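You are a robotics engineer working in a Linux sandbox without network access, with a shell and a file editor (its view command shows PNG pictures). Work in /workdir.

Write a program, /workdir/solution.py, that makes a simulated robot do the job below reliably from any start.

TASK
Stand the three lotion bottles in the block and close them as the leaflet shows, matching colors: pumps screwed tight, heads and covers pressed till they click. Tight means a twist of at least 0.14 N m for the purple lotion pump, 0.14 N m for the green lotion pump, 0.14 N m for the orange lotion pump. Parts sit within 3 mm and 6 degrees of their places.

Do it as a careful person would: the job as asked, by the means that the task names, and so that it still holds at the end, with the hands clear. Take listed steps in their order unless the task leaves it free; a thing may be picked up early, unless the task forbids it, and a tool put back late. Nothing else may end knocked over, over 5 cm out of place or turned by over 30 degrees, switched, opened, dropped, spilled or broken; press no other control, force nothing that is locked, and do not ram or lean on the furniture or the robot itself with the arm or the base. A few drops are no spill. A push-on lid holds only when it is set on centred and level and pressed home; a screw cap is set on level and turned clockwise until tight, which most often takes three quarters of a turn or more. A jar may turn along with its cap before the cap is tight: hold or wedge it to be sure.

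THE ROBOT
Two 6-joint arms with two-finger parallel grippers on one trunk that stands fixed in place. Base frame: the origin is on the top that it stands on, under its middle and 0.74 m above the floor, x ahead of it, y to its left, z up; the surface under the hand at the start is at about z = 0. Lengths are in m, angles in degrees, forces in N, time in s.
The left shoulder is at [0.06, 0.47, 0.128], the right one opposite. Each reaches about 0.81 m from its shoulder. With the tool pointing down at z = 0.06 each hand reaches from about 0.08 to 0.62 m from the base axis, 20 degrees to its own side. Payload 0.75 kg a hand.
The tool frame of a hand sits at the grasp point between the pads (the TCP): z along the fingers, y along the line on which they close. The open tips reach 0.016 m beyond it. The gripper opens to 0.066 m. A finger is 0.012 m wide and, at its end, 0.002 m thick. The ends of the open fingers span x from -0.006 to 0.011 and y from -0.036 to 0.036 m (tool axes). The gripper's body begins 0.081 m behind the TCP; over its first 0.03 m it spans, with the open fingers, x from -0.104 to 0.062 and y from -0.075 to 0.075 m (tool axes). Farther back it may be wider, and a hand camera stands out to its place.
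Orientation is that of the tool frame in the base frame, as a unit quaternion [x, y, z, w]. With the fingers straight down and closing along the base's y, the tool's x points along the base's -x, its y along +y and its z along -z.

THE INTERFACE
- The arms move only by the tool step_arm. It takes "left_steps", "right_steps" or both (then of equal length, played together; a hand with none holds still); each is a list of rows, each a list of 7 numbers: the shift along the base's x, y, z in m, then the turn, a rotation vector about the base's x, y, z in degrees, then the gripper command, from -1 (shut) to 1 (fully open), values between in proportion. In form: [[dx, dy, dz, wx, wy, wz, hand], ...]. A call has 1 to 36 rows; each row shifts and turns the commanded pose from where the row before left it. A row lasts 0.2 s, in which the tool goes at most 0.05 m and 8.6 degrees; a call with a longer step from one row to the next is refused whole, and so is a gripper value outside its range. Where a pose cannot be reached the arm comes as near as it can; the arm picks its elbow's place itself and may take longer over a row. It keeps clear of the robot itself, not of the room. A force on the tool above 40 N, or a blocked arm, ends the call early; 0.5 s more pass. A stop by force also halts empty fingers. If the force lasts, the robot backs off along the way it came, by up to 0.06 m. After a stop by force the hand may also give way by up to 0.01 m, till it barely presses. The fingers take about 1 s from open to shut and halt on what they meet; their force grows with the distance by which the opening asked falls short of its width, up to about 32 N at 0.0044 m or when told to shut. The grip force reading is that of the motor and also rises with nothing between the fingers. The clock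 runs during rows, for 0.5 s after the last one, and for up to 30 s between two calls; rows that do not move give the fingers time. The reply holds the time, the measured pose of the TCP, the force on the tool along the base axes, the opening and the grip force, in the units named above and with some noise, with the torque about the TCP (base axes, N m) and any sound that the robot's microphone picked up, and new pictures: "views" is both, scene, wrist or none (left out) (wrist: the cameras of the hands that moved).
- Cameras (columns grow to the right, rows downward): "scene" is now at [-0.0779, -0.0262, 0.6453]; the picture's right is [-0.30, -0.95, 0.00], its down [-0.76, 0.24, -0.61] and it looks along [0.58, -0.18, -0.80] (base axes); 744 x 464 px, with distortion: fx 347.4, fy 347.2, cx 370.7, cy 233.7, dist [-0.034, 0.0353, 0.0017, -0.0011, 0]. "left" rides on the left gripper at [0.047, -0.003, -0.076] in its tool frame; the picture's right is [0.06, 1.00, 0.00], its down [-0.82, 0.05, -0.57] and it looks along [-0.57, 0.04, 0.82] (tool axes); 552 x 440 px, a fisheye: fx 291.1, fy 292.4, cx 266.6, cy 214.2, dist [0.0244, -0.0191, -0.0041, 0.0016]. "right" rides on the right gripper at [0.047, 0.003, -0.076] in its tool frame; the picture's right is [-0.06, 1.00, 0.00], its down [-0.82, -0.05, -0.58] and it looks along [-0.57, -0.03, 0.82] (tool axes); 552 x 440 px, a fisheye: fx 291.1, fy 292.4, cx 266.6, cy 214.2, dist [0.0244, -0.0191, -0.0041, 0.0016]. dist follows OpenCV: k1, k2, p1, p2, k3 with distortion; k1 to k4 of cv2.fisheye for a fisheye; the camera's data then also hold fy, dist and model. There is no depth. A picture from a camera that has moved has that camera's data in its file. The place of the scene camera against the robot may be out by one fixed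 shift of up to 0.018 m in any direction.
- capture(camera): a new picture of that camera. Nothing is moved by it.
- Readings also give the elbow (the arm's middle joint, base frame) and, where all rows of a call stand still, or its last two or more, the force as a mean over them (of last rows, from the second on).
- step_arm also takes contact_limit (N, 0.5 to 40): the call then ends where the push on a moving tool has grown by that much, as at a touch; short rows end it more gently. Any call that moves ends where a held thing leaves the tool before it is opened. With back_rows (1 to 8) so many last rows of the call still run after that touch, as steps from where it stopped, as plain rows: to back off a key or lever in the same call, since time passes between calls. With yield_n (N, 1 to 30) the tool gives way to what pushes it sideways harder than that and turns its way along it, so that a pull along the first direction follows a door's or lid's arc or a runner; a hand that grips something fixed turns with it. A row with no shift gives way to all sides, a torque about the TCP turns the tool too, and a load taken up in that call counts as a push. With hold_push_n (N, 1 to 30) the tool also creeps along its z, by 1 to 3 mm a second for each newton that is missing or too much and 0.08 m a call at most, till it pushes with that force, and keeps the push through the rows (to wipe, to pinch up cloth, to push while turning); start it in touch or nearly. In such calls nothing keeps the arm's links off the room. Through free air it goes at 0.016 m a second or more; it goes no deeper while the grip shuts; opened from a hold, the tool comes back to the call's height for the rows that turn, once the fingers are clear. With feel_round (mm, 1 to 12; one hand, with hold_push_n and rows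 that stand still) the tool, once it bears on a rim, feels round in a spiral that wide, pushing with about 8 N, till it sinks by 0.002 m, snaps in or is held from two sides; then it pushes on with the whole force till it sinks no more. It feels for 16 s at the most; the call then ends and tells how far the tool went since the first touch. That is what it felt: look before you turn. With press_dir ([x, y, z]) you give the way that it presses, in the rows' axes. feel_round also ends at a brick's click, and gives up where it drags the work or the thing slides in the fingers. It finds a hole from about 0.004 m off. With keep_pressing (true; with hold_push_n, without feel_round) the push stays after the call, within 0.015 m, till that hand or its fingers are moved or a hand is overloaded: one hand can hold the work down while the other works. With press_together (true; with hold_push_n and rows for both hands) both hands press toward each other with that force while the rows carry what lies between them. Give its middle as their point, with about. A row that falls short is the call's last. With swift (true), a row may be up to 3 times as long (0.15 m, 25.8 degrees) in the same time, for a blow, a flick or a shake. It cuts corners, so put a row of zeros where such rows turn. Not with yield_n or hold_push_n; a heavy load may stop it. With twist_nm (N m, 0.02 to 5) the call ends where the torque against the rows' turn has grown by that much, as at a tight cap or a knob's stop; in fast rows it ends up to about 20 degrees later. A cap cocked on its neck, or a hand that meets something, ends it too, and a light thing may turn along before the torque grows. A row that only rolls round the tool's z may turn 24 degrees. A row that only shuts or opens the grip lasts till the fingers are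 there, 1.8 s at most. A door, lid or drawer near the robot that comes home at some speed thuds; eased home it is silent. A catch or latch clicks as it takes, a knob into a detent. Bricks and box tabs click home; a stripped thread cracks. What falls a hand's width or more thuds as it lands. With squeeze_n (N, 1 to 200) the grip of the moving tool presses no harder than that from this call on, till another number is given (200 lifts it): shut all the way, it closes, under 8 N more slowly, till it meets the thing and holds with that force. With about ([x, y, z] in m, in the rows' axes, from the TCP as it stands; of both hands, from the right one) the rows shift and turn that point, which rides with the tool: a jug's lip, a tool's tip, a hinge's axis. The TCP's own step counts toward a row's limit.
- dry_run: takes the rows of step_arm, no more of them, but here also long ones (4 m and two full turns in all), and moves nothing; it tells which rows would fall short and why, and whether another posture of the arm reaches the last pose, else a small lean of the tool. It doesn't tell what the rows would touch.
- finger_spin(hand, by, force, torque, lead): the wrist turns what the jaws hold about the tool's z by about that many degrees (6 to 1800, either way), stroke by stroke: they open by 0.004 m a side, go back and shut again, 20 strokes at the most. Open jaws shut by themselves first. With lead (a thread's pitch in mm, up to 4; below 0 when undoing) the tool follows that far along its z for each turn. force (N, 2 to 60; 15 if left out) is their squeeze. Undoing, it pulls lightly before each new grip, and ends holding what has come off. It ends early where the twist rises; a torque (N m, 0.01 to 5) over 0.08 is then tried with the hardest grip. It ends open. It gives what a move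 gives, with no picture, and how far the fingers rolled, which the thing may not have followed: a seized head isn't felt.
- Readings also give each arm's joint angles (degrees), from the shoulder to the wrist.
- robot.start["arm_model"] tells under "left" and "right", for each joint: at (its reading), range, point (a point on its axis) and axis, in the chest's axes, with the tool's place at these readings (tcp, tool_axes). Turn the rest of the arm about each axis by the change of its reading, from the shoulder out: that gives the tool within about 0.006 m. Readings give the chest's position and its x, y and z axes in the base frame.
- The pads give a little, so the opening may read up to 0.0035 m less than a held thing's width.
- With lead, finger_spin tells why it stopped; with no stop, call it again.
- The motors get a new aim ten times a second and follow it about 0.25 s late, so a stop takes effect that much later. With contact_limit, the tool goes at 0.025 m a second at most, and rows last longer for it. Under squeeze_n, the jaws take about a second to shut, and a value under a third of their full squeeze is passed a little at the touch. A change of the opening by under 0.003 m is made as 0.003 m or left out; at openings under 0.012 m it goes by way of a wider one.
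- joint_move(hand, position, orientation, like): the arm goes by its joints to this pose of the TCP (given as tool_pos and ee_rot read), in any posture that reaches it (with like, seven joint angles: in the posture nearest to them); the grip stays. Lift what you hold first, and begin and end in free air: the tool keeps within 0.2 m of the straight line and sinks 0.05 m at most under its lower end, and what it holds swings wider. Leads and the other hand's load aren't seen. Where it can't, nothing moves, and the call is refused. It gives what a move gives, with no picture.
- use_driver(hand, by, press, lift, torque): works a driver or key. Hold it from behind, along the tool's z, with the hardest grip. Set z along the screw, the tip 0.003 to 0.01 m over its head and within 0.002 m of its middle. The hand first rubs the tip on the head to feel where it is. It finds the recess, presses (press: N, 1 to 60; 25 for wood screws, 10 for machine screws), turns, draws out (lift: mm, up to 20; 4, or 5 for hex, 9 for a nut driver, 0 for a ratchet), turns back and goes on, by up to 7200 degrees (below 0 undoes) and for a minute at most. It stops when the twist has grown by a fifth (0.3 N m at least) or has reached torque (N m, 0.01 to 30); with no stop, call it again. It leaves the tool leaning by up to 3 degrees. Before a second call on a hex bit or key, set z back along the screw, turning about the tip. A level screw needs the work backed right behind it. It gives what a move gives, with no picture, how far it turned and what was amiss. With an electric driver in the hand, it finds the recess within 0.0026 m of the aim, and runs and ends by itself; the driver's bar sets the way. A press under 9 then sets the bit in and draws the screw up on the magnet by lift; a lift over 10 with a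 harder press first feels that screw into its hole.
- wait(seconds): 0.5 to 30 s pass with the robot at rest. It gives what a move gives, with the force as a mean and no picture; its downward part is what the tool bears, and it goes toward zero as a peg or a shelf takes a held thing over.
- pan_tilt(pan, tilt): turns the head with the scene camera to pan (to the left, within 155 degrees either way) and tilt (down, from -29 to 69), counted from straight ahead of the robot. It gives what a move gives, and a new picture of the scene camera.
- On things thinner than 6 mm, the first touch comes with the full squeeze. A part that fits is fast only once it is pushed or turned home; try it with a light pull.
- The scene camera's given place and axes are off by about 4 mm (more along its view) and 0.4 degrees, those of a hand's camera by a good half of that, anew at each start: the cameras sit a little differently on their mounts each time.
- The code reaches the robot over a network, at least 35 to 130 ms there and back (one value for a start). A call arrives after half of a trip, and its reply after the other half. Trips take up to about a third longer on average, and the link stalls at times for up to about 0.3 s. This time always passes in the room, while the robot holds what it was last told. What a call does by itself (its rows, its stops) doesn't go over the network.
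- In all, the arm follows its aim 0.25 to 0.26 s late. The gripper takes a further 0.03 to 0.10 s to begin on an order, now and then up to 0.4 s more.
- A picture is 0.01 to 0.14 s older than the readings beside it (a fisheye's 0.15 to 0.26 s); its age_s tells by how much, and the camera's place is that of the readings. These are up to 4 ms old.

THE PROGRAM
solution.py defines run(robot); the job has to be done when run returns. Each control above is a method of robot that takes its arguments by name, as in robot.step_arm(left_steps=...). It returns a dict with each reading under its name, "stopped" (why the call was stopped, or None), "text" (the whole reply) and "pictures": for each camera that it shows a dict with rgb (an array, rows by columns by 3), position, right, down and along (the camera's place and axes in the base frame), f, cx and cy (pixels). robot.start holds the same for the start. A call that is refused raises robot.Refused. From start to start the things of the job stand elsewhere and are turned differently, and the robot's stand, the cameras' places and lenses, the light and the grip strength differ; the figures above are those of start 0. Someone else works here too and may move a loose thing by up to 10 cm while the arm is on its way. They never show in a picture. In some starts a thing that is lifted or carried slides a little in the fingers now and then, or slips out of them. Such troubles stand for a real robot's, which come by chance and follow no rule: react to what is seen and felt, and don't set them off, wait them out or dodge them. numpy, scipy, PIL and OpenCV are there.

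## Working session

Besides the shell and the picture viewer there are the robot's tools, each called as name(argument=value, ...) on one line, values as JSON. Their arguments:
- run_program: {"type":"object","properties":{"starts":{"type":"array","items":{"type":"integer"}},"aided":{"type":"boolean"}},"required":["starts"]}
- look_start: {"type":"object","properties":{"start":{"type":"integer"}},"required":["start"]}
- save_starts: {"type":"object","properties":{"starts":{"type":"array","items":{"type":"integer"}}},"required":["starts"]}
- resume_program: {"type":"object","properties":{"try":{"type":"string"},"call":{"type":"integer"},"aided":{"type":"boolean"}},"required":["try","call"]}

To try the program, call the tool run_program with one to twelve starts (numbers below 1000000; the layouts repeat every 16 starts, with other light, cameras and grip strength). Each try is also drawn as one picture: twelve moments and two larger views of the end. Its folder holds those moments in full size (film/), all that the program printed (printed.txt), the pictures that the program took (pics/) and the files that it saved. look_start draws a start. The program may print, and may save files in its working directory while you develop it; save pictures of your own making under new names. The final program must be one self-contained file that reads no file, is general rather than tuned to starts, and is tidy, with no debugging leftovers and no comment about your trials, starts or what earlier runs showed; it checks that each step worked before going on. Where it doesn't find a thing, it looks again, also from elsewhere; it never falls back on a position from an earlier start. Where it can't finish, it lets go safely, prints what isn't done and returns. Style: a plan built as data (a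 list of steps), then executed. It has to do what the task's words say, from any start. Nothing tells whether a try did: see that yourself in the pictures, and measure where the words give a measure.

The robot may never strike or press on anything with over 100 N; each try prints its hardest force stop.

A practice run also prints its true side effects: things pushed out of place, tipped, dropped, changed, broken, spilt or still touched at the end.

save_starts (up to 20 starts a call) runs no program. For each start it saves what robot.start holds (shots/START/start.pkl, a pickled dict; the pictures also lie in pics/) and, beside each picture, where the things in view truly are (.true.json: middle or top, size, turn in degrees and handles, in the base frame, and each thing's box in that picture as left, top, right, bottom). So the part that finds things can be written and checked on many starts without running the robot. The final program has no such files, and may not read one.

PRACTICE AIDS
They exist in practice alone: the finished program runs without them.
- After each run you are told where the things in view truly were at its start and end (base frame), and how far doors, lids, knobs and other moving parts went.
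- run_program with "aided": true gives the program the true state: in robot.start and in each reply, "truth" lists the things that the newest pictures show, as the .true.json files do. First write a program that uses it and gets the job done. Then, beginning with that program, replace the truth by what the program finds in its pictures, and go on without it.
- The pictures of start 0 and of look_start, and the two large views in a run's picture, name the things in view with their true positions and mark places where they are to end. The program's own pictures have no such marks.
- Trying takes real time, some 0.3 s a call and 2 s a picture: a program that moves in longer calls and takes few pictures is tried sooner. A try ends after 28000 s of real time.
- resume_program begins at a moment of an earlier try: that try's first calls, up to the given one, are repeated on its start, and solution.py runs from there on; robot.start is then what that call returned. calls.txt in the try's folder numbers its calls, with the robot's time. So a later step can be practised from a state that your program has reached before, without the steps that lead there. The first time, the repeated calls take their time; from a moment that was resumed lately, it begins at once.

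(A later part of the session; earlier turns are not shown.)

View /workdir/tmp/m0.png

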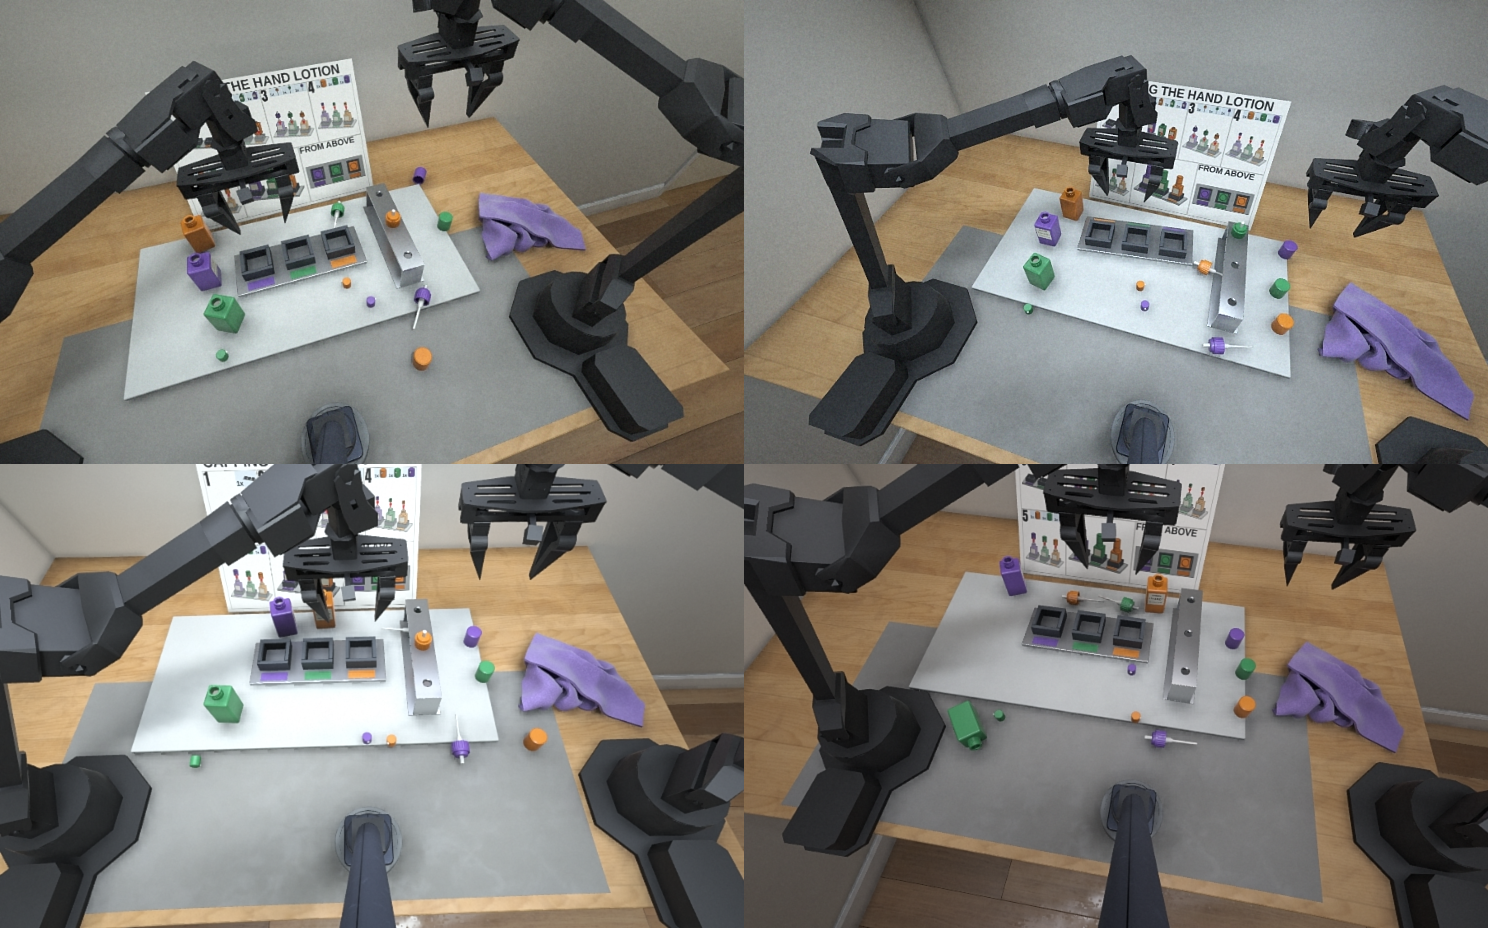

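View /workdir/tmp/m1.png

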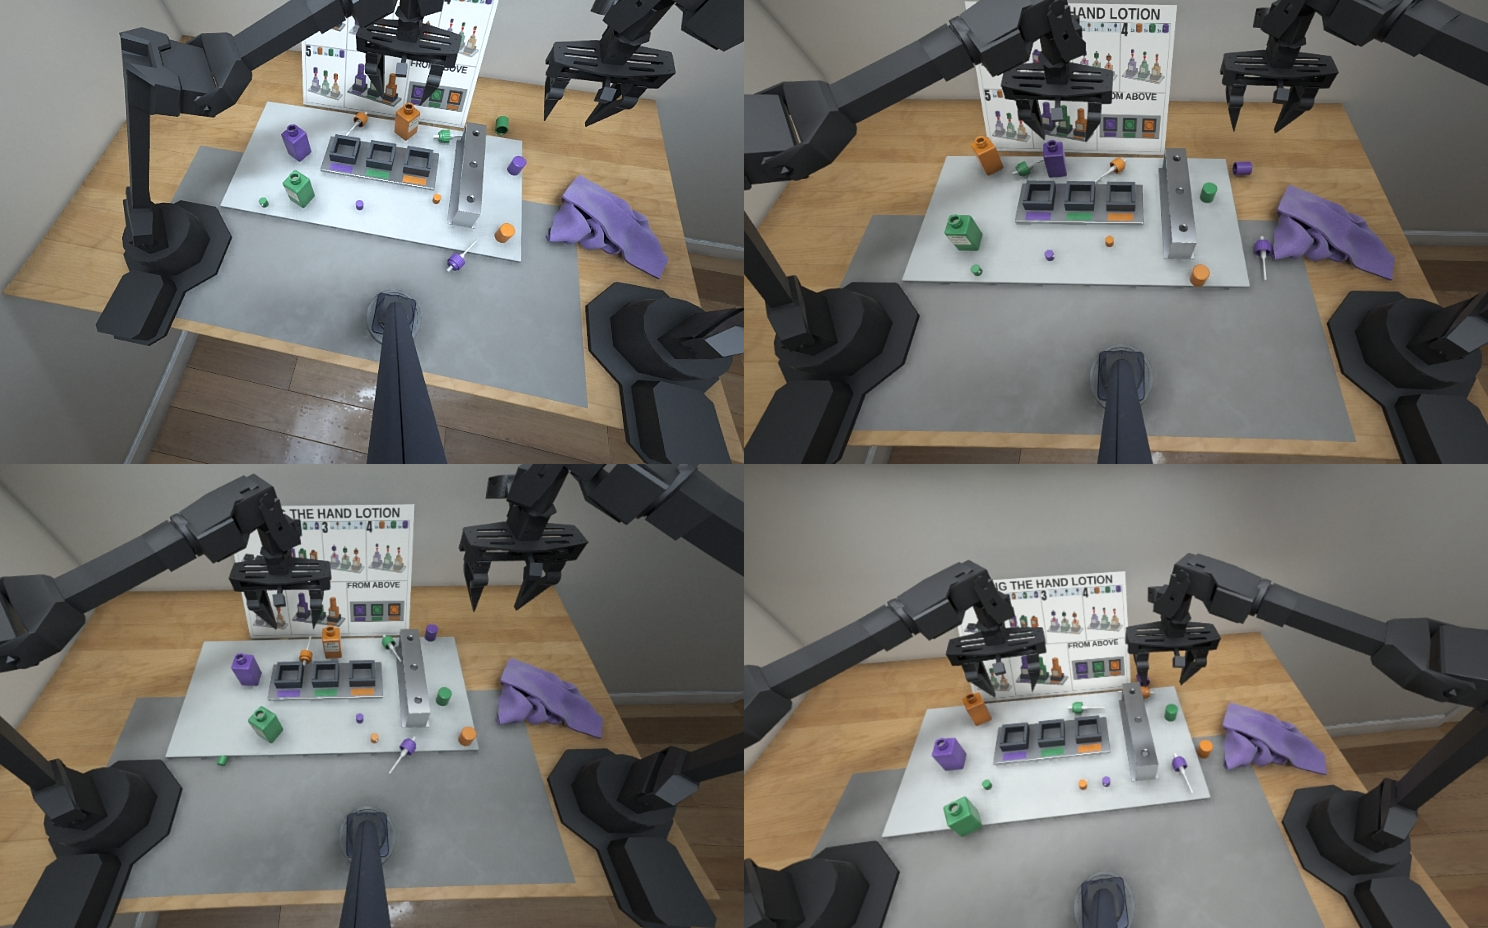

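View /workdir/tmp/m2.png

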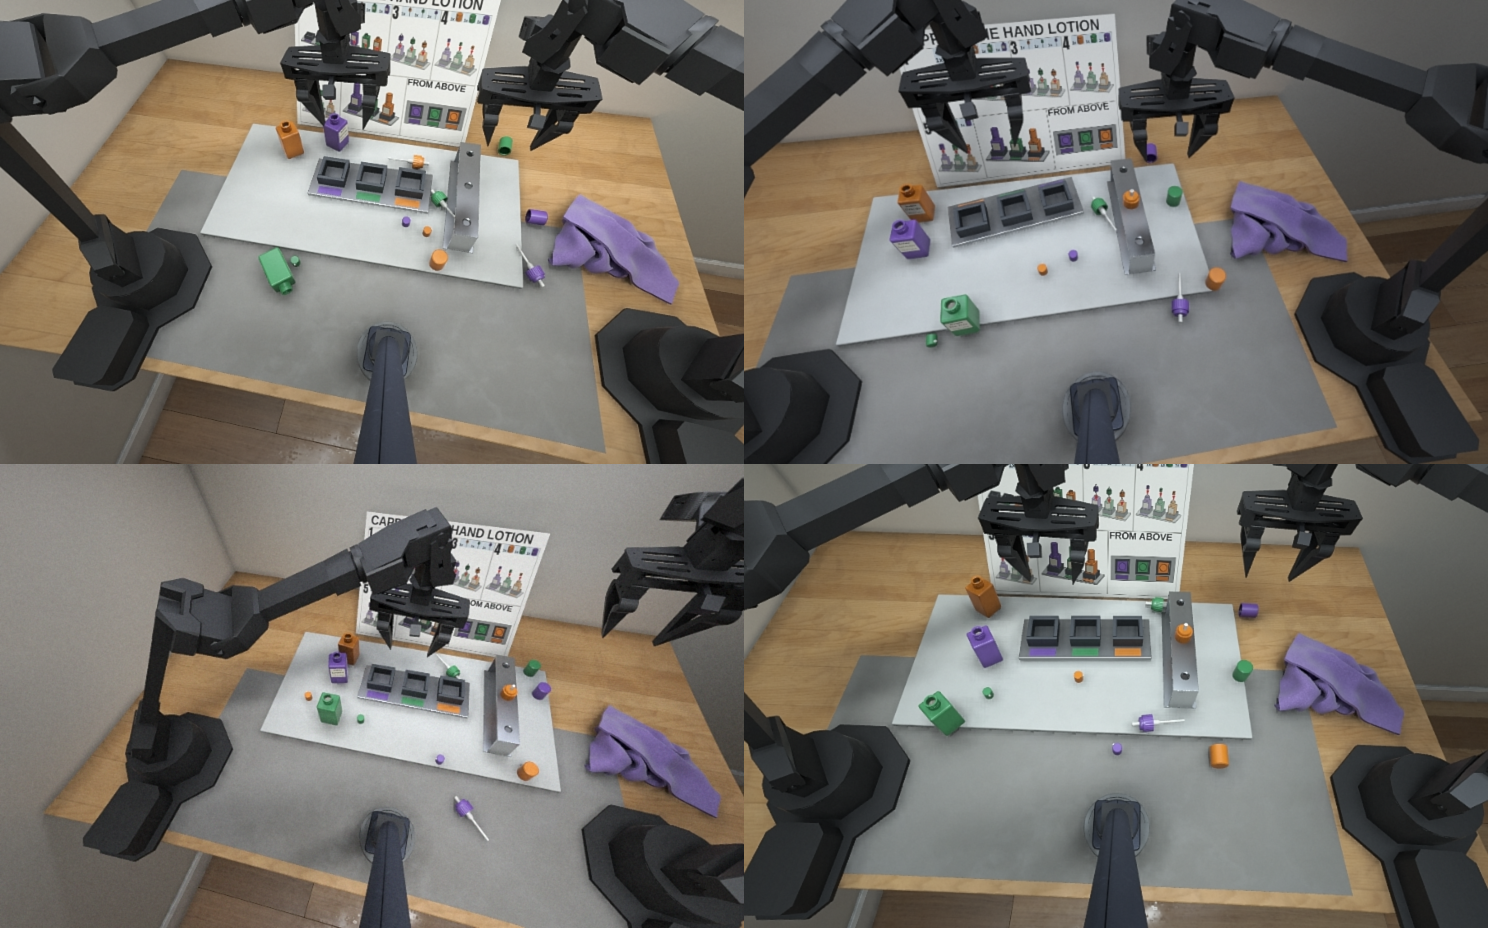

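View /workdir/tmp/m3.png

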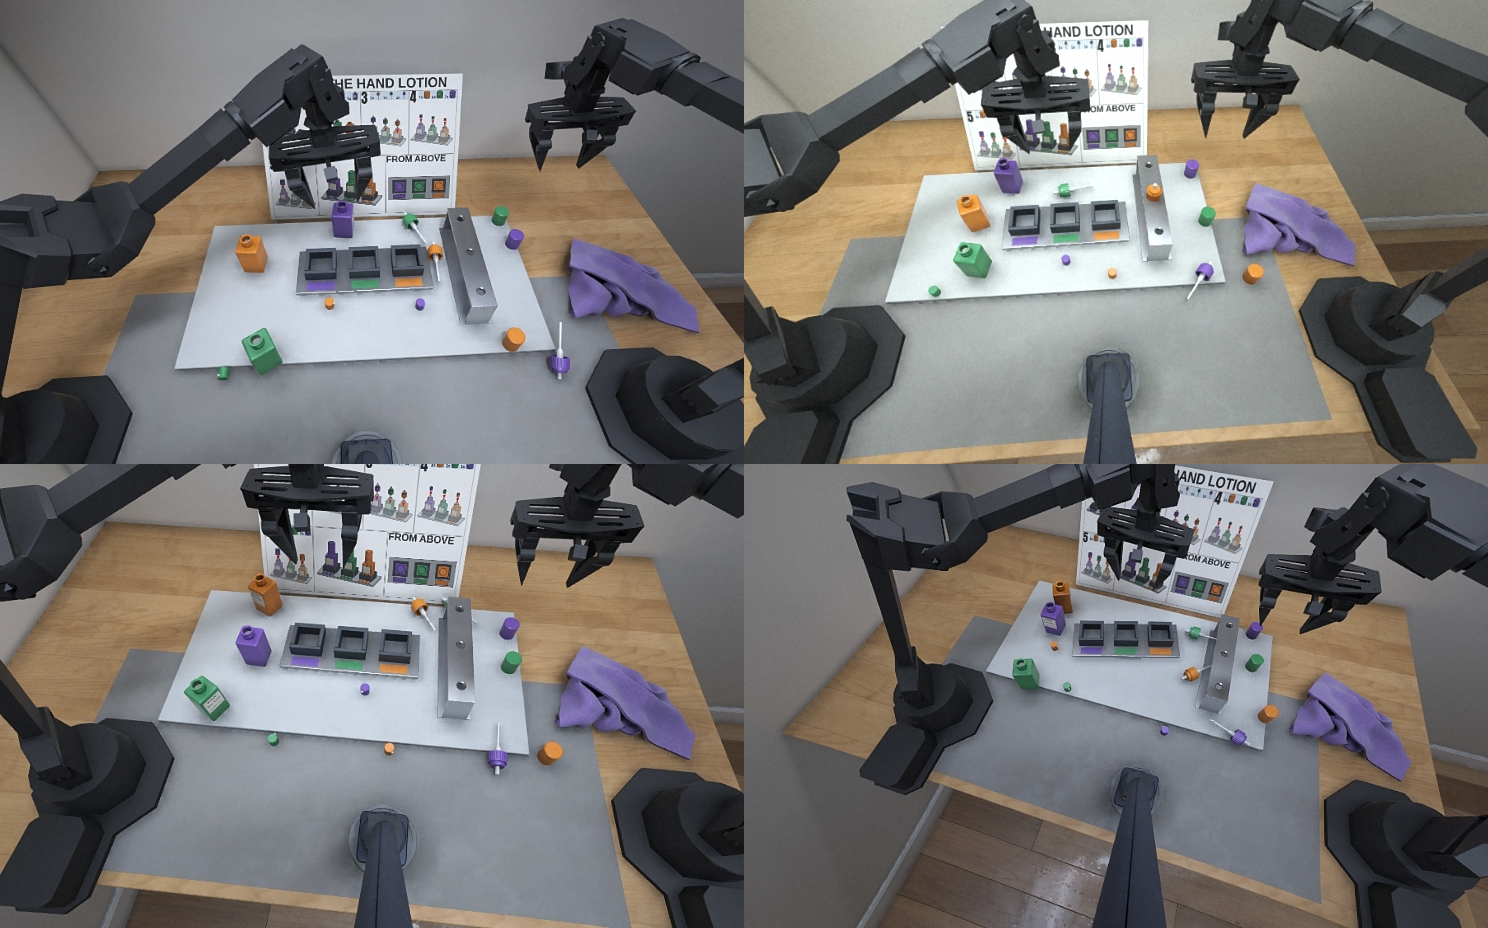

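```bash
cd /workdir; python3 -c "
import json,collections
D=collections.defaultdict(dict)
for i in range(16):
    for c in ['scene','left','right']:
        for t in json.load(open(f'shots/{i}/pics/000_{c}.true.json'))['things']:
            D[t['name']][i]=t
for n in D:
    print(n, next(iter(D[n].values()))['size'])
    for i in range(16):
        t=D[n].get(i)
        if t: print('  ',i,t['centre'],t['yaw'],t['tilt'],t['foot_top_z'],{k:v for k,v in t.items() if k not in ('name','centre','size','yaw','tilt','foot_top_z','box')})
        else: print('  ',i,'-')
"
```

```text
capping block [0.264, 0.1, 0.034]
   0 [0.346, -0.01, 0.027] -90.0 0 [0.01, 0.044] {}
   1 [0.386, 0.106, 0.027] 97.0 0 [0.01, 0.044] {}
   2 [0.346, 0.09, 0.027] -90.0 0 [0.01, 0.044] {}
   3 [0.346, 0.14, 0.027] -90.0 0 [0.01, 0.044] {}
   4 [0.346, 0.09, 0.027] -90.0 0 [0.01, 0.044] {}
   5 [0.346, 0.09, 0.027] -90.0 0 [0.01, 0.044] {}
   6 [0.346, 0.09, 0.027] -90.0 0 [0.01, 0.044] {}
   7 [0.346, 0.09, 0.027] -90.0 0 [0.01, 0.044] {}
   8 [0.346, 0.09, 0.027] -90.0 0 [0.01, 0.044] {}
   9 [0.399, 0.117, 0.027] 99.0 0 [0.01, 0.044] {}
   10 [0.34, -0.002, 0.027] -89.0 0 [0.01, 0.044] {}
   11 [0.369, 0.077, 0.027] -88.0 0 [0.01, 0.044] {}
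   12 [0.346, -0.01, 0.027] -90.0 0 [0.01, 0.044] {}
   13 [0.316, 0.075, 0.027] -89.0 0 [0.01, 0.044] {}
   14 [0.346, 0.09, 0.027] -90.0 0 [0.01, 0.044] {}
   15 [0.35, 0.121, 0.027] -73.0 0 [0.01, 0.044] {}
purple lotion bottle [0.042, 0.042, 0.085]
   0 [0.354, 0.173, 0.053] 0.0 0 [0.01, 0.095] {}
   1 [0.336, 0.305, 0.053] -90.0 0 [0.01, 0.095] {}
   2 [0.437, 0.162, 0.053] 11.0 0 [0.01, 0.095] {}
   3 [0.451, 0.33, 0.053] 24.0 0 [0.01, 0.095] {}
   4 [0.339, 0.285, 0.053] 150.0 0 [0.01, 0.095] {}
   5 [0.441, 0.15, 0.053] -173.0 0 [0.01, 0.095] {}
   6 [0.36, 0.271, 0.053] 85.0 0 [0.01, 0.095] {}
   7 [0.315, 0.309, 0.053] -180.0 0 [0.01, 0.095] {}
   8 [0.455, 0.192, 0.053] -22.0 0 [0.01, 0.095] {}
   9 [0.336, 0.305, 0.053] -90.0 0 [0.01, 0.095] {}
   10 [0.341, 0.189, 0.053] -75.0 0 [0.01, 0.095] {}
   11 [0.319, 0.266, 0.053] 31.0 0 [0.01, 0.095] {}
   12 [0.454, 0.03, 0.053] -7.0 0 [0.01, 0.095] {}
   13 [0.433, 0.201, 0.053] 82.0 0 [0.01, 0.095] {}
   14 [0.317, 0.269, 0.053] 176.0 0 [0.01, 0.095] {}
   15 [0.336, 0.305, 0.053] -90.0 0 [0.01, 0.095] {}
green lotion bottle [0.042, 0.042, 0.085]
   0 [0.25, 0.14, 0.053] 152.0 0 [0.01, 0.095] {}
   1 [0.226, 0.277, 0.053] 169.0 0 [0.01, 0.096] {}
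   2 [0.237, 0.251, 0.053] 85.0 0 [0.01, 0.096] {}
   3 [0.1, 0.315, 0.021] 38.0 90 [0.0, 0.042] {}
   4 [0.221, 0.243, 0.053] -113.0 0 [0.01, 0.096] {}
   5 [0.251, 0.305, 0.053] -90.0 0 [0.01, 0.095] {}
   6 [0.217, 0.205, 0.053] -123.0 0 [0.01, 0.096] {}
   7 [0.172, 0.253, 0.053] -156.0 0 [0.011, 0.096] {}
   8 [0.107, 0.226, 0.021] 40.0 90 [0.0, 0.042] {}
   9 [0.171, 0.203, 0.053] -86.0 0 [0.011, 0.096] {}
   10 [0.226, 0.176, 0.053] 89.0 0 [0.01, 0.096] {}
   11 [0.174, 0.311, 0.053] -132.0 0 [0.011, 0.096] {}
   12 [0.174, 0.163, 0.053] -149.0 0 [0.011, 0.096] {}
   13 [0.226, 0.248, 0.053] 79.0 0 [0.01, 0.096] {}
   14 [0.2, 0.322, 0.053] -30.0 0 [0.01, 0.096] {}
   15 [0.17, 0.302, 0.053] -159.0 0 [0.011, 0.096] {}
orange lotion bottle [0.042, 0.042, 0.085]
   0 [0.455, 0.184, 0.053] 101.0 0 [0.01, 0.095] {}
   1 [0.426, 0.281, 0.053] 176.0 0 [0.01, 0.095] {}
   2 [0.455, 0.08, 0.053] -86.0 0 [0.01, 0.095] {}
   3 [0.451, 0.012, 0.053] -85.0 0 [0.01, 0.095] {}
   4 [0.451, 0.047, 0.053] -35.0 0 [0.01, 0.095] {}
   5 [0.45, 0.302, 0.053] 127.0 0 [0.01, 0.095] {}
   6 [0.437, 0.077, 0.053] -88.0 0 [0.01, 0.095] {}
   7 [0.437, 0.27, 0.053] 25.0 0 [0.01, 0.095] {}
   8 [0.414, 0.291, 0.053] 38.0 0 [0.01, 0.095] {}
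   9 [0.421, 0.305, 0.053] -90.0 0 [0.01, 0.095] {}
   10 [0.406, 0.18, 0.053] 82.0 0 [0.01, 0.095] {}
   11 [0.446, 0.296, 0.053] 147.0 0 [0.01, 0.095] {}
   12 [0.374, 0.21, 0.053] 175.0 0 [0.01, 0.095] {}
   13 [0.337, 0.264, 0.053] -160.0 0 [0.01, 0.095] {}
   14 [0.446, 0.278, 0.053] -118.0 0 [0.01, 0.095] {}
   15 [0.407, 0.309, 0.053] 24.0 0 [0.01, 0.095] {}
purple lotion pump [0.03, 0.03, 0.095]
   0 [0.166, -0.206, 0.025] -126.0 90 [0.008, 0.043] {}
   1 [0.186, -0.121, 0.025] -166.0 90 [0.008, 0.043] {}
   2 [0.171, -0.166, 0.016] -177.0 90 [0.0, 0.031] {}
   3 [0.138, -0.053, 0.016] -89.0 90 [0.0, 0.031] {}
   4 [0.153, -0.118, 0.016] -34.0 90 [0.0, 0.031] {}
   5 [0.225, -0.274, 0.015] -97.0 90 [-0.003, 0.033] {}
   6 [0.153, -0.074, 0.024] -138.0 87 [0.003, 0.046] {}
   7 [0.222, -0.192, 0.025] -79.0 88 [0.002, 0.048] {}
   8 [0.214, -0.25, 0.016] 31.0 90 [0.0, 0.031] {}
   9 [0.161, -0.17, 0.016] -13.0 90 [0.0, 0.031] {}
   10 [0.071, -0.153, 0.016] -45.0 90 [-0.001, 0.032] {}
   11 [0.183, -0.067, 0.025] -173.0 90 [0.008, 0.043] {}
   12 [0.157, -0.335, 0.029] -160.0 123 [-0.013, 0.07] {}
   13 [0.168, -0.184, 0.025] -129.0 90 [0.008, 0.043] {}
   14 [0.171, -0.184, 0.016] -153.0 90 [0.0, 0.031] {}
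   15 [0.179, -0.159, 0.025] 160.0 90 [0.008, 0.043] {}
purple pump head [0.017, 0.017, 0.017]
   0 [0.206, -0.121, 0.019] 6.0 0 [0.011, 0.028] {}
   1 [0.226, 0.048, 0.019] -74.0 0 [0.01, 0.028] {}
   2 [0.175, -0.002, 0.019] -76.0 0 [0.011, 0.028] {}
   3 [0.273, 0.038, 0.019] -95.0 0 [0.01, 0.027] {}
   4 [0.224, 0.113, 0.019] 29.0 0 [0.01, 0.028] {}
   5 [0.22, 0.141, 0.019] -21.0 0 [0.01, 0.028] {}
   6 [0.242, 0.012, 0.019] -176.0 0 [0.01, 0.027] {}
   7 [0.224, -0.025, 0.019] -111.0 0 [0.01, 0.028] {}
   8 [0.264, 0.001, 0.019] 37.0 0 [0.01, 0.027] {}
   9 [0.272, 0.01, 0.019] 150.0 0 [0.01, 0.027] {}
   10 [0.175, -0.081, 0.019] -169.0 0 [0.011, 0.028] {}
   11 [0.136, 0.004, 0.009] 135.0 0 [0.0, 0.017] {}
   12 [0.262, -0.111, 0.019] 14.0 0 [0.01, 0.027] {}
   13 [0.23, 0.074, 0.019] 78.0 0 [0.01, 0.027] {}
   14 [0.261, 0.054, 0.019] -120.0 0 [0.01, 0.027] {}
   15 [0.147, -0.027, 0.009] 134.0 0 [0.0, 0.017] {}
purple pump cover [0.03, 0.03, 0.034]
   0 [0.508, -0.35, 0.015] -123.0 89 [-0.007, 0.037] {}
   1 [0.448, -0.234, 0.027] -9.0 0 [0.01, 0.045] {}
   2 [0.39, -0.225, 0.027] 161.0 0 [0.01, 0.045] {}
   3 [0.378, -0.162, 0.027] -5.0 0 [0.01, 0.045] {}
   4 [0.392, -0.219, 0.027] -109.0 0 [0.01, 0.045] {}
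   5 [0.451, -0.271, 0.015] -176.0 90 [-0.003, 0.033] {}
   6 [0.483, -0.175, 0.027] -35.0 0 [0.01, 0.045] {}
   7 [0.517, -0.157, 0.015] -83.0 90 [-0.004, 0.035] {}
   8 [0.328, -0.27, 0.015] 1.0 90 [-0.003, 0.034] {}
   9 [0.519, -0.191, 0.015] 81.0 90 [-0.003, 0.033] {}
   10 [0.401, -0.304, 0.027] -163.0 0 [0.01, 0.045] {}
   11 [0.463, -0.27, 0.015] -2.0 89 [-0.007, 0.037] {}
   12 [0.4, -0.33, 0.027] -99.0 0 [0.01, 0.045] {}
   13 [0.448, -0.219, 0.027] 76.0 0 [0.01, 0.045] {}
   14 [0.425, -0.219, 0.027] 56.0 0 [0.01, 0.045] {}
   15 [0.471, -0.185, 0.027] 55.0 0 [0.01, 0.045] {}
green lotion pump [0.03, 0.03, 0.095]
   0 [0.429, -0.111, 0.025] -112.0 90 [0.007, 0.043] {}
   1 [0.421, -0.11, 0.066] -90.0 0 [0.018, 0.113] {}
   2 [0.412, -0.085, 0.028] 172.0 90 [0.01, 0.046] {}
   3 [0.436, 0.092, 0.025] 167.0 90 [0.007, 0.043] {}
   4 [0.45, -0.068, 0.025] -167.0 90 [0.007, 0.043] {}
   5 [0.443, 0.207, 0.025] -146.0 90 [0.007, 0.043] {}
   6 [0.435, -0.071, 0.025] 113.0 90 [0.007, 0.043] {}
   7 [0.426, 0.005, 0.025] 173.0 90 [0.007, 0.043] {}
   8 [0.314, -0.075, 0.025] 133.0 90 [0.007, 0.043] {}
   9 [0.357, -0.061, 0.025] 111.0 90 [0.007, 0.043] {}
   10 [0.425, -0.075, 0.025] 133.0 90 [0.007, 0.043] {}
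   11 [0.458, -0.092, 0.025] 173.0 90 [0.008, 0.042] {}
   12 [0.444, -0.124, 0.025] 111.0 90 [0.007, 0.043] {}
   13 [0.407, 0.057, 0.025] -169.0 90 [0.007, 0.043] {}
   14 [0.464, -0.122, 0.025] 140.0 90 [0.007, 0.043] {}
   15 [0.417, -0.062, 0.025] 177.0 90 [0.007, 0.043] {}
green pump head [0.017, 0.017, 0.017]
   0 [0.187, 0.158, 0.019] 15.0 0 [0.011, 0.028] {}
   1 [0.156, 0.278, 0.009] -64.0 0 [0.0, 0.017] {}
   2 [0.145, 0.3, 0.009] -87.0 90 [-0.003, 0.02] {}
   3 [0.137, 0.271, 0.009] -174.0 0 [0.0, 0.017] {}
   4 [0.189, 0.321, 0.019] -80.0 0 [0.011, 0.028] {}
   5 [0.186, 0.276, 0.019] -33.0 0 [0.011, 0.028] {}
   6 [0.155, 0.298, 0.009] -99.0 90 [-0.003, 0.02] {}
   7 [0.247, 0.228, 0.019] -141.0 0 [0.01, 0.027] {}
   8 [0.141, 0.205, 0.009] -75.0 0 [0.0, 0.017] {}
   9 [0.149, 0.262, 0.009] 94.0 90 [-0.003, 0.02] {}
   10 [0.231, 0.107, 0.019] 120.0 0 [0.01, 0.027] {}
   11 [0.233, 0.251, 0.019] -50.0 0 [0.01, 0.027] {}
   12 [0.154, 0.234, 0.009] 94.0 90 [-0.003, 0.02] {}
   13 [0.179, 0.324, 0.019] -148.0 0 [0.011, 0.028] {}
   14 [0.15, 0.203, 0.009] 80.0 0 [0.0, 0.017] {}
   15 [0.18, 0.212, 0.019] -39.0 0 [0.011, 0.028] {}
green pump cover [0.03, 0.03, 0.034]
   0 [0.34, -0.339, 0.028] -132.0 0 [0.01, 0.045] {}
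   1 [0.339, -0.215, 0.028] 136.0 0 [0.01, 0.045] {}
   2 [0.303, -0.234, 0.028] 138.0 0 [0.01, 0.045] {}
   3 [0.307, -0.184, 0.028] -32.0 0 [0.01, 0.045] {}
   4 [0.519, -0.186, 0.015] -92.0 90 [-0.003, 0.033] {}
   5 [0.371, -0.181, 0.027] -59.0 0 [0.01, 0.045] {}
   6 [0.288, -0.178, 0.028] -90.0 0 [0.01, 0.045] {}
   7 [0.383, -0.203, 0.027] 37.0 0 [0.01, 0.045] {}
   8 [0.519, -0.206, 0.015] -97.0 90 [-0.004, 0.034] {}
   9 [0.377, -0.211, 0.027] -49.0 0 [0.01, 0.045] {}
   10 [0.469, -0.286, 0.027] 155.0 0 [0.01, 0.045] {}
   11 [0.298, -0.232, 0.028] 19.0 0 [0.01, 0.045] {}
   12 [0.467, -0.318, 0.027] -164.0 0 [0.01, 0.045] {}
   13 [0.311, -0.227, 0.028] -104.0 0 [0.01, 0.045] {}
   14 [0.342, -0.216, 0.028] -54.0 0 [0.01, 0.045] {}
   15 [0.371, -0.194, 0.027] -84.0 0 [0.01, 0.045] {}
orange lotion pump [0.03, 0.03, 0.095]
   0 [0.336, -0.21, 0.066] -90.0 0 [0.018, 0.113] {}
   1 [0.344, -0.078, 0.025] 166.0 90 [0.007, 0.043] {}
   2 [0.336, -0.11, 0.066] -90.0 0 [0.018, 0.113] {}
   3 [0.432, 0.17, 0.025] -179.0 90 [0.007, 0.043] {}
   4 [0.438, 0.169, 0.025] -112.0 90 [0.007, 0.043] {}
   5 [0.43, 0.028, 0.025] -136.0 90 [0.007, 0.043] {}
   6 [0.434, 0.141, 0.025] -95.0 90 [0.007, 0.043] {}
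   7 [0.461, -0.129, 0.025] 171.0 90 [0.008, 0.042] {}
   8 [0.421, 0.017, 0.025] -179.0 90 [0.007, 0.043] {}
   9 [0.336, -0.11, 0.066] -90.0 0 [0.018, 0.113] {}
   10 [0.333, -0.202, 0.066] -89.0 0 [0.018, 0.113] {}
   11 [0.336, -0.11, 0.066] -90.0 0 [0.018, 0.113] {}
   12 [0.354, -0.155, 0.025] 87.0 90 [0.005, 0.046] {}
   13 [0.336, -0.11, 0.066] -90.0 0 [0.018, 0.113] {}
   14 [0.447, -0.048, 0.025] 120.0 90 [0.007, 0.043] {}
   15 [0.309, -0.069, 0.025] -136.0 90 [0.007, 0.043] {}
orange pump head [0.017, 0.017, 0.017]
   0 [0.26, -0.088, 0.019] 154.0 0 [0.01, 0.027] {}
   1 [0.268, 0.068, 0.019] 25.0 0 [0.01, 0.027] {}
   2 [0.169, -0.045, 0.019] -135.0 0 [0.011, 0.028] {}
   3 [0.172, 0.016, 0.019] -12.0 0 [0.011, 0.028] {}
   4 [0.273, -0.05, 0.019] 84.0 0 [0.01, 0.027] {}
   5 [0.253, 0.026, 0.019] 141.0 0 [0.01, 0.027] {}
   6 [0.194, -0.019, 0.019] -63.0 0 [0.011, 0.028] {}
   7 [0.223, 0.025, 0.019] 42.0 0 [0.01, 0.028] {}
   8 [0.249, -0.044, 0.019] 34.0 0 [0.01, 0.027] {}
   9 [0.251, 0.069, 0.019] 86.0 0 [0.01, 0.027] {}
   10 [0.263, 0.244, 0.019] 125.0 0 [0.01, 0.027] {}
   11 [0.276, 0.084, 0.019] 4.0 0 [0.01, 0.027] {}
   12 [0.272, 0.058, 0.019] -12.0 0 [0.01, 0.027] {}
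   13 [0.195, -0.017, 0.019] 73.0 0 [0.011, 0.028] {}
   14 [0.153, 0.001, 0.009] -49.0 0 [0.0, 0.017] {}
   15 [0.278, 0.284, 0.019] -8.0 0 [0.01, 0.027] {}
orange pump cover [0.03, 0.03, 0.034]
   0 [0.076, -0.173, 0.018] -45.0 0 [0.0, 0.035] {}
   1 [0.259, -0.219, 0.028] 90.0 0 [0.01, 0.045] {}
   2 [0.163, -0.301, 0.018] -83.0 0 [0.0, 0.035] {}
   3 [0.222, -0.182, 0.028] -136.0 0 [0.01, 0.045] {}
   4 [0.215, -0.197, 0.028] -76.0 0 [0.01, 0.045] {}
   5 [0.179, -0.142, 0.028] 145.0 0 [0.011, 0.045] {}
   6 [0.189, -0.213, 0.028] -117.0 0 [0.011, 0.045] {}
   7 [0.277, -0.258, 0.018] -61.0 0 [0.0, 0.035] {}
   8 [0.186, -0.071, 0.028] 52.0 0 [0.011, 0.045] {}
   9 [0.18, -0.239, 0.028] -137.0 0 [0.011, 0.045] {}
   10 [0.186, -0.26, 0.028] -80.0 0 [0.011, 0.045] {}
   11 [0.127, -0.173, 0.016] -91.0 90 [-0.005, 0.037] {}
   12 [0.181, -0.262, 0.028] 105.0 0 [0.011, 0.045] {}
   13 [0.176, -0.294, 0.018] 4.0 0 [0.0, 0.035] {}
   14 [0.169, -0.271, 0.018] -139.0 0 [0.0, 0.035] {}
   15 [0.245, -0.235, 0.028] -94.0 0 [0.01, 0.045] {}
white prep board [0.66, 0.32, 0.01]
   0 [0.326, -0.01, 0.005] -90.0 0 [0.0, 0.011] {}
   1 [0.326, 0.09, 0.005] -90.0 0 [0.0, 0.011] {}
   2 [0.326, 0.09, 0.005] -90.0 0 [0.0, 0.011] {}
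   3 [0.326, 0.14, 0.005] -90.0 0 [0.0, 0.011] {}
   4 [0.326, 0.09, 0.005] -90.0 0 [0.0, 0.011] {}
   5 [0.326, 0.09, 0.005] -90.0 0 [0.0, 0.011] {}
   6 [0.326, 0.09, 0.005] -90.0 0 [0.0, 0.011] {}
   7 [0.326, 0.09, 0.005] -90.0 0 [0.0, 0.011] {}
   8 [0.326, 0.09, 0.005] -90.0 0 [0.0, 0.011] {}
   9 [0.326, 0.09, 0.005] -90.0 0 [0.0, 0.011] {}
   10 [0.319, -0.002, 0.005] -89.0 0 [0.0, 0.011] {}
   11 [0.326, 0.09, 0.005] -90.0 0 [0.0, 0.011] {}
   12 [0.326, -0.01, 0.005] -90.0 0 [0.0, 0.011] {}
   13 [0.326, 0.09, 0.005] -90.0 0 [0.0, 0.011] {}
   14 [0.326, 0.09, 0.005] -90.0 0 [0.0, 0.011] {}
   15 [0.326, 0.09, 0.005] -90.0 0 [0.0, 0.011] {}
pump rack [0.06, 0.23, 0.066]
   0 [0.336, -0.21, 0.043] -90.0 0 [0.01, 0.076] {}
   1 [0.336, -0.11, 0.043] -90.0 0 [0.01, 0.076] {}
   2 [0.336, -0.11, 0.043] -90.0 0 [0.01, 0.076] {}
   3 [0.336, -0.06, 0.043] -90.0 0 [0.01, 0.076] {}
   4 [0.336, -0.11, 0.043] -90.0 0 [0.01, 0.076] {}
   5 [0.336, -0.11, 0.043] -90.0 0 [0.01, 0.076] {}
   6 [0.336, -0.11, 0.043] -90.0 0 [0.01, 0.076] {}
   7 [0.336, -0.11, 0.043] -90.0 0 [0.01, 0.076] {}
   8 [0.336, -0.11, 0.043] -90.0 0 [0.01, 0.076] {}
   9 [0.336, -0.11, 0.043] -90.0 0 [0.01, 0.076] {}
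   10 [0.333, -0.202, 0.043] -89.0 0 [0.01, 0.076] {}
   11 [0.336, -0.11, 0.043] -90.0 0 [0.01, 0.076] {}
   12 [0.336, -0.21, 0.043] -90.0 0 [0.01, 0.076] {}
   13 [0.336, -0.11, 0.043] -90.0 0 [0.01, 0.076] {}
   14 [0.336, -0.11, 0.043] -90.0 0 [0.01, 0.076] {}
   15 [0.336, -0.11, 0.043] -90.0 0 [0.01, 0.076] {}
capping leaflet [0.42, 0.193, 0.265]
   0 [0.599, -0.013, 0.133] -89.0 0 [0.0, 0.265] {}
   1 -
   2 -
   3 -
   4 -
   5 [0.599, 0.112, 0.133] -91.0 0 [0.0, 0.265] {}
   6 [0.593, 0.09, 0.133] -90.0 0 [0.0, 0.265] {}
   7 [0.593, 0.09, 0.133] -90.0 0 [0.0, 0.265] {}
   8 [0.602, 0.099, 0.133] -90.0 0 [0.0, 0.265] {}
   9 [0.597, 0.081, 0.133] -89.0 0 [0.0, 0.265] {}
   10 [0.6, -0.02, 0.133] -90.0 0 [0.0, 0.265] {}
   11 -
   12 -
   13 [0.593, 0.09, 0.133] -90.0 0 [0.0, 0.265] {}
   14 -
   15 [0.602, 0.105, 0.133] -90.0 0 [0.0, 0.265] {}Traceback (most recent call last):
  File "<string>", line 9, in <module>
    print(n, next(iter(D[n].values()))['size'])
             ~~~~~~~~~~~~~~~~~~~~~~~~~^^^^^^^^
KeyError: 'size'
```

look_start(start=3)

```text
time: 0.0
left_tool_pos: [0.2797, 0.0796, 0.2831]
left_ee_rot: [0.0, 1.0, 0.006, -0.002]
left_force: [-0.2, -0.1, 0.2]
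left_torque: [-0.01, 0.01, 0.0]
left_gripper_width: 0.066
left_gripper_force: 0.1
left_joint angles: [60.7, 21.8, 0.0, 49.1, 0.0, 109.8, 60.6]
left_elbow: [0.142, 0.3249, 0.384]
right_tool_pos: [0.3547, -0.2209, 0.2288]
right_ee_rot: [-0.002, 1.0, -0.001, -0.004]
right_force: [0.0, 1.5, -0.3]
right_torque: [0.0, 0.02, 0.0]
right_gripper_width: 0.066
right_gripper_force: 0.1
right_joint angles: [40.1, 5.4, 0.0, 83.2, 0.3, 91.9, 39.8]
right_elbow: [0.127, -0.4139, 0.4209]
chest position: [-0.0001, 0.0001, 0.1279]
chest axes: [[1.0, 0.0004, 0.0], [-0.0004, 1.0, 0.0], [0.0, 0.0, 1.0]]
head pan, tilt: [9.1, 63.6]
pictures: runs/002_start3/pics/000_scene.png, runs/002_start3/pics/000_right.png, runs/002_start3/pics/000_left.png
```

```bash
cd /workdir; python3 -c "
import json,collections
for i in range(16):
    for c in ['scene','left','right']:
        for t in json.load(open(f'shots/{i}/pics/000_{c}.true.json'))['things']:
            if 'size' not in t: print(i,c,t)
"
python3 -c "
import cv2
a=cv2.imread('shots/0/pics/000_left.png'); a=cv2.rotate(a,cv2.ROTATE_180)
cv2.imwrite('tmp/a.png',cv2.resize(a,None,fx=2.5,fy=2.5,interpolation=cv2.INTER_CUBIC))"
```

```text
1 scene {'name': 'guest towel', 'centre': [0.296, -0.403, 0.019], 'corners': [[0.186, -0.512, 0.007], [0.284, -0.513, 0.008], [0.409, -0.372, 0.003], [0.224, -0.296, 0.013]], 'top_z': 0.054, 'own_corners': [[0.24, -0.294, 0.003], [0.224, -0.432, 0.019], [0.186, -0.512, 0.007], [0.314, -0.306, 0.05]], 'lies_open': 0.33, 'box': [573, 282, 731, 421]}
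1 left {'name': 'guest towel', 'centre': [0.296, -0.403, 0.019], 'corners': [[0.186, -0.512, 0.007], [0.284, -0.513, 0.008], [0.409, -0.372, 0.003], [0.224, -0.296, 0.013]], 'top_z': 0.054, 'own_corners': [[0.24, -0.294, 0.003], [0.224, -0.432, 0.019], [0.186, -0.512, 0.007], [0.314, -0.306, 0.05]], 'lies_open': 0.33, 'box': [-59, 9, 10, 162]}
1 right {'name': 'guest towel', 'centre': [0.296, -0.403, 0.019], 'corners': [[0.186, -0.512, 0.007], [0.284, -0.513, 0.008], [0.409, -0.372, 0.003], [0.224, -0.296, 0.013]], 'top_z': 0.054, 'own_corners': [[0.24, -0.294, 0.003], [0.224, -0.432, 0.019], [0.186, -0.512, 0.007], [0.314, -0.306, 0.05]], 'lies_open': 0.33, 'box': [-17, -49, 200, 169]}
2 scene {'name': 'guest towel', 'centre': [0.296, -0.403, 0.019], 'corners': [[0.186, -0.512, 0.007], [0.284, -0.513, 0.008], [0.409, -0.372, 0.003], [0.224, -0.296, 0.013]], 'top_z': 0.054, 'own_corners': [[0.24, -0.294, 0.003], [0.224, -0.432, 0.019], [0.186, -0.512, 0.007], [0.314, -0.306, 0.05]], 'lies_open': 0.33, 'box': [518, 168, 645, 264]}
2 left {'name': 'guest towel', 'centre': [0.296, -0.403, 0.019], 'corners': [[0.186, -0.512, 0.007], [0.284, -0.513, 0.008], [0.409, -0.372, 0.003], [0.224, -0.296, 0.013]], 'top_z': 0.054, 'own_corners': [[0.24, -0.294, 0.003], [0.224, -0.432, 0.019], [0.186, -0.512, 0.007], [0.314, -0.306, 0.05]], 'lies_open': 0.33, 'box': [-62, 20, 52, 192]}
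2 right {'name': 'guest towel', 'centre': [0.296, -0.403, 0.019], 'corners': [[0.186, -0.512, 0.007], [0.284, -0.513, 0.008], [0.409, -0.372, 0.003], [0.224, -0.296, 0.013]], 'top_z': 0.054, 'own_corners': [[0.24, -0.294, 0.003], [0.224, -0.432, 0.019], [0.186, -0.512, 0.007], [0.314, -0.306, 0.05]], 'lies_open': 0.33, 'box': [22, 20, 190, 175]}
3 scene {'name': 'guest towel', 'centre': [0.296, -0.353, 0.019], 'corners': [[0.186, -0.462, 0.007], [0.284, -0.463, 0.008], [0.41, -0.322, 0.003], [0.224, -0.246, 0.013]], 'top_z': 0.054, 'own_corners': [[0.24, -0.243, 0.003], [0.224, -0.382, 0.019], [0.186, -0.462, 0.007], [0.315, -0.256, 0.05]], 'lies_open': 0.33, 'box': [527, 177, 660, 289]}
3 left {'name': 'guest towel', 'centre': [0.296, -0.353, 0.019], 'corners': [[0.186, -0.462, 0.007], [0.284, -0.463, 0.008], [0.41, -0.322, 0.003], [0.224, -0.246, 0.013]], 'top_z': 0.054, 'own_corners': [[0.24, -0.243, 0.003], [0.224, -0.382, 0.019], [0.186, -0.462, 0.007], [0.315, -0.256, 0.05]], 'lies_open': 0.33, 'box': [-61, 4, 59, 177]}
3 right {'name': 'guest towel', 'centre': [0.296, -0.353, 0.019], 'corners': [[0.186, -0.462, 0.007], [0.284, -0.463, 0.008], [0.41, -0.322, 0.003], [0.224, -0.246, 0.013]], 'top_z': 0.054, 'own_corners': [[0.24, -0.243, 0.003], [0.224, -0.382, 0.019], [0.186, -0.462, 0.007], [0.315, -0.256, 0.05]], 'lies_open': 0.33, 'box': [0, -76, 252, 152]}
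4 scene {'name': 'guest towel', 'centre': [0.296, -0.403, 0.019], 'corners': [[0.186, -0.512, 0.007], [0.284, -0.513, 0.008], [0.409, -0.372, 0.003], [0.224, -0.296, 0.013]], 'top_z': 0.054, 'own_corners': [[0.24, -0.294, 0.003], [0.224, -0.432, 0.019], [0.186, -0.512, 0.007], [0.314, -0.306, 0.05]], 'lies_open': 0.33, 'box': [545, 174, 668, 280]}
4 left {'name': 'guest towel', 'centre': [0.296, -0.403, 0.019], 'corners': [[0.186, -0.512, 0.007], [0.284, -0.513, 0.008], [0.409, -0.372, 0.003], [0.224, -0.296, 0.013]], 'top_z': 0.054, 'own_corners': [[0.24, -0.294, 0.003], [0.224, -0.432, 0.019], [0.186, -0.512, 0.007], [0.314, -0.306, 0.05]], 'lies_open': 0.33, 'box': [-61, 10, 33, 175]}
4 right {'name': 'guest towel', 'centre': [0.296, -0.403, 0.019], 'corners': [[0.186, -0.512, 0.007], [0.284, -0.513, 0.008], [0.409, -0.372, 0.003], [0.224, -0.296, 0.013]], 'top_z': 0.054, 'own_corners': [[0.24, -0.294, 0.003], [0.224, -0.432, 0.019], [0.186, -0.512, 0.007], [0.314, -0.306, 0.05]], 'lies_open': 0.33, 'box': [-28, -60, 197, 167]}
11 scene {'name': 'guest towel', 'centre': [0.296, -0.403, 0.019], 'corners': [[0.186, -0.512, 0.007], [0.284, -0.513, 0.008], [0.409, -0.372, 0.003], [0.224, -0.296, 0.013]], 'top_z': 0.054, 'own_corners': [[0.24, -0.294, 0.003], [0.224, -0.432, 0.019], [0.186, -0.512, 0.007], [0.314, -0.306, 0.05]], 'lies_open': 0.33, 'box': [530, 169, 660, 271]}
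11 left {'name': 'guest towel', 'centre': [0.296, -0.403, 0.019], 'corners': [[0.186, -0.512, 0.007], [0.284, -0.513, 0.008], [0.409, -0.372, 0.003], [0.224, -0.296, 0.013]], 'top_z': 0.054, 'own_corners': [[0.24, -0.294, 0.003], [0.224, -0.432, 0.019], [0.186, -0.512, 0.007], [0.314, -0.306, 0.05]], 'lies_open': 0.33, 'box': [-61, 28, 14, 179]}
11 right {'name': 'guest towel', 'centre': [0.296, -0.403, 0.019], 'corners': [[0.186, -0.512, 0.007], [0.284, -0.513, 0.008], [0.409, -0.372, 0.003], [0.224, -0.296, 0.013]], 'top_z': 0.054, 'own_corners': [[0.24, -0.294, 0.003], [0.224, -0.432, 0.019], [0.186, -0.512, 0.007], [0.314, -0.306, 0.05]], 'lies_open': 0.33, 'box': [-28, -41, 184, 178]}
12 scene {'name': 'guest towel', 'centre': [0.296, -0.503, 0.019], 'corners': [[0.186, -0.612, 0.007], [0.284, -0.613, 0.008], [0.409, -0.472, 0.003], [0.224, -0.396, 0.013]], 'top_z': 0.054, 'own_corners': [[0.24, -0.394, 0.003], [0.224, -0.532, 0.019], [0.186, -0.612, 0.007], [0.314, -0.406, 0.05]], 'lies_open': 0.33, 'box': [567, 238, 700, 333]}
12 left {'name': 'guest towel', 'centre': [0.296, -0.503, 0.019], 'corners': [[0.186, -0.612, 0.007], [0.284, -0.613, 0.008], [0.409, -0.472, 0.003], [0.224, -0.396, 0.013]], 'top_z': 0.054, 'own_corners': [[0.24, -0.394, 0.003], [0.224, -0.532, 0.019], [0.186, -0.612, 0.007], [0.314, -0.406, 0.05]], 'lies_open': 0.33, 'box': [-55, -17, 23, 133]}
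12 right {'name': 'guest towel', 'centre': [0.296, -0.503, 0.019], 'corners': [[0.186, -0.612, 0.007], [0.284, -0.613, 0.008], [0.409, -0.472, 0.003], [0.224, -0.396, 0.013]], 'top_z': 0.054, 'own_corners': [[0.24, -0.394, 0.003], [0.224, -0.532, 0.019], [0.186, -0.612, 0.007], [0.314, -0.406, 0.05]], 'lies_open': 0.33, 'box': [-18, -100, 232, 130]}
14 scene {'name': 'guest towel', 'centre': [0.296, -0.403, 0.019], 'corners': [[0.186, -0.512, 0.007], [0.284, -0.513, 0.008], [0.41, -0.372, 0.003], [0.224, -0.296, 0.013]], 'top_z': 0.054, 'own_corners': [[0.24, -0.293, 0.003], [0.224, -0.432, 0.019], [0.186, -0.512, 0.007], [0.315, -0.306, 0.05]], 'lies_open': 0.33, 'box': [554, 181, 695, 296]}
14 left {'name': 'guest towel', 'centre': [0.296, -0.403, 0.019], 'corners': [[0.186, -0.512, 0.007], [0.284, -0.513, 0.008], [0.41, -0.372, 0.003], [0.224, -0.296, 0.013]], 'top_z': 0.054, 'own_corners': [[0.24, -0.293, 0.003], [0.224, -0.432, 0.019], [0.186, -0.512, 0.007], [0.315, -0.306, 0.05]], 'lies_open': 0.33, 'box': [-60, 29, 23, 171]}
14 right {'name': 'guest towel', 'centre': [0.296, -0.403, 0.019], 'corners': [[0.186, -0.512, 0.007], [0.284, -0.513, 0.008], [0.41, -0.372, 0.003], [0.224, -0.296, 0.013]], 'top_z': 0.054, 'own_corners': [[0.24, -0.293, 0.003], [0.224, -0.432, 0.019], [0.186, -0.512, 0.007], [0.315, -0.306, 0.05]], 'lies_open': 0.33, 'box': [-36, -68, 187, 164]}
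```

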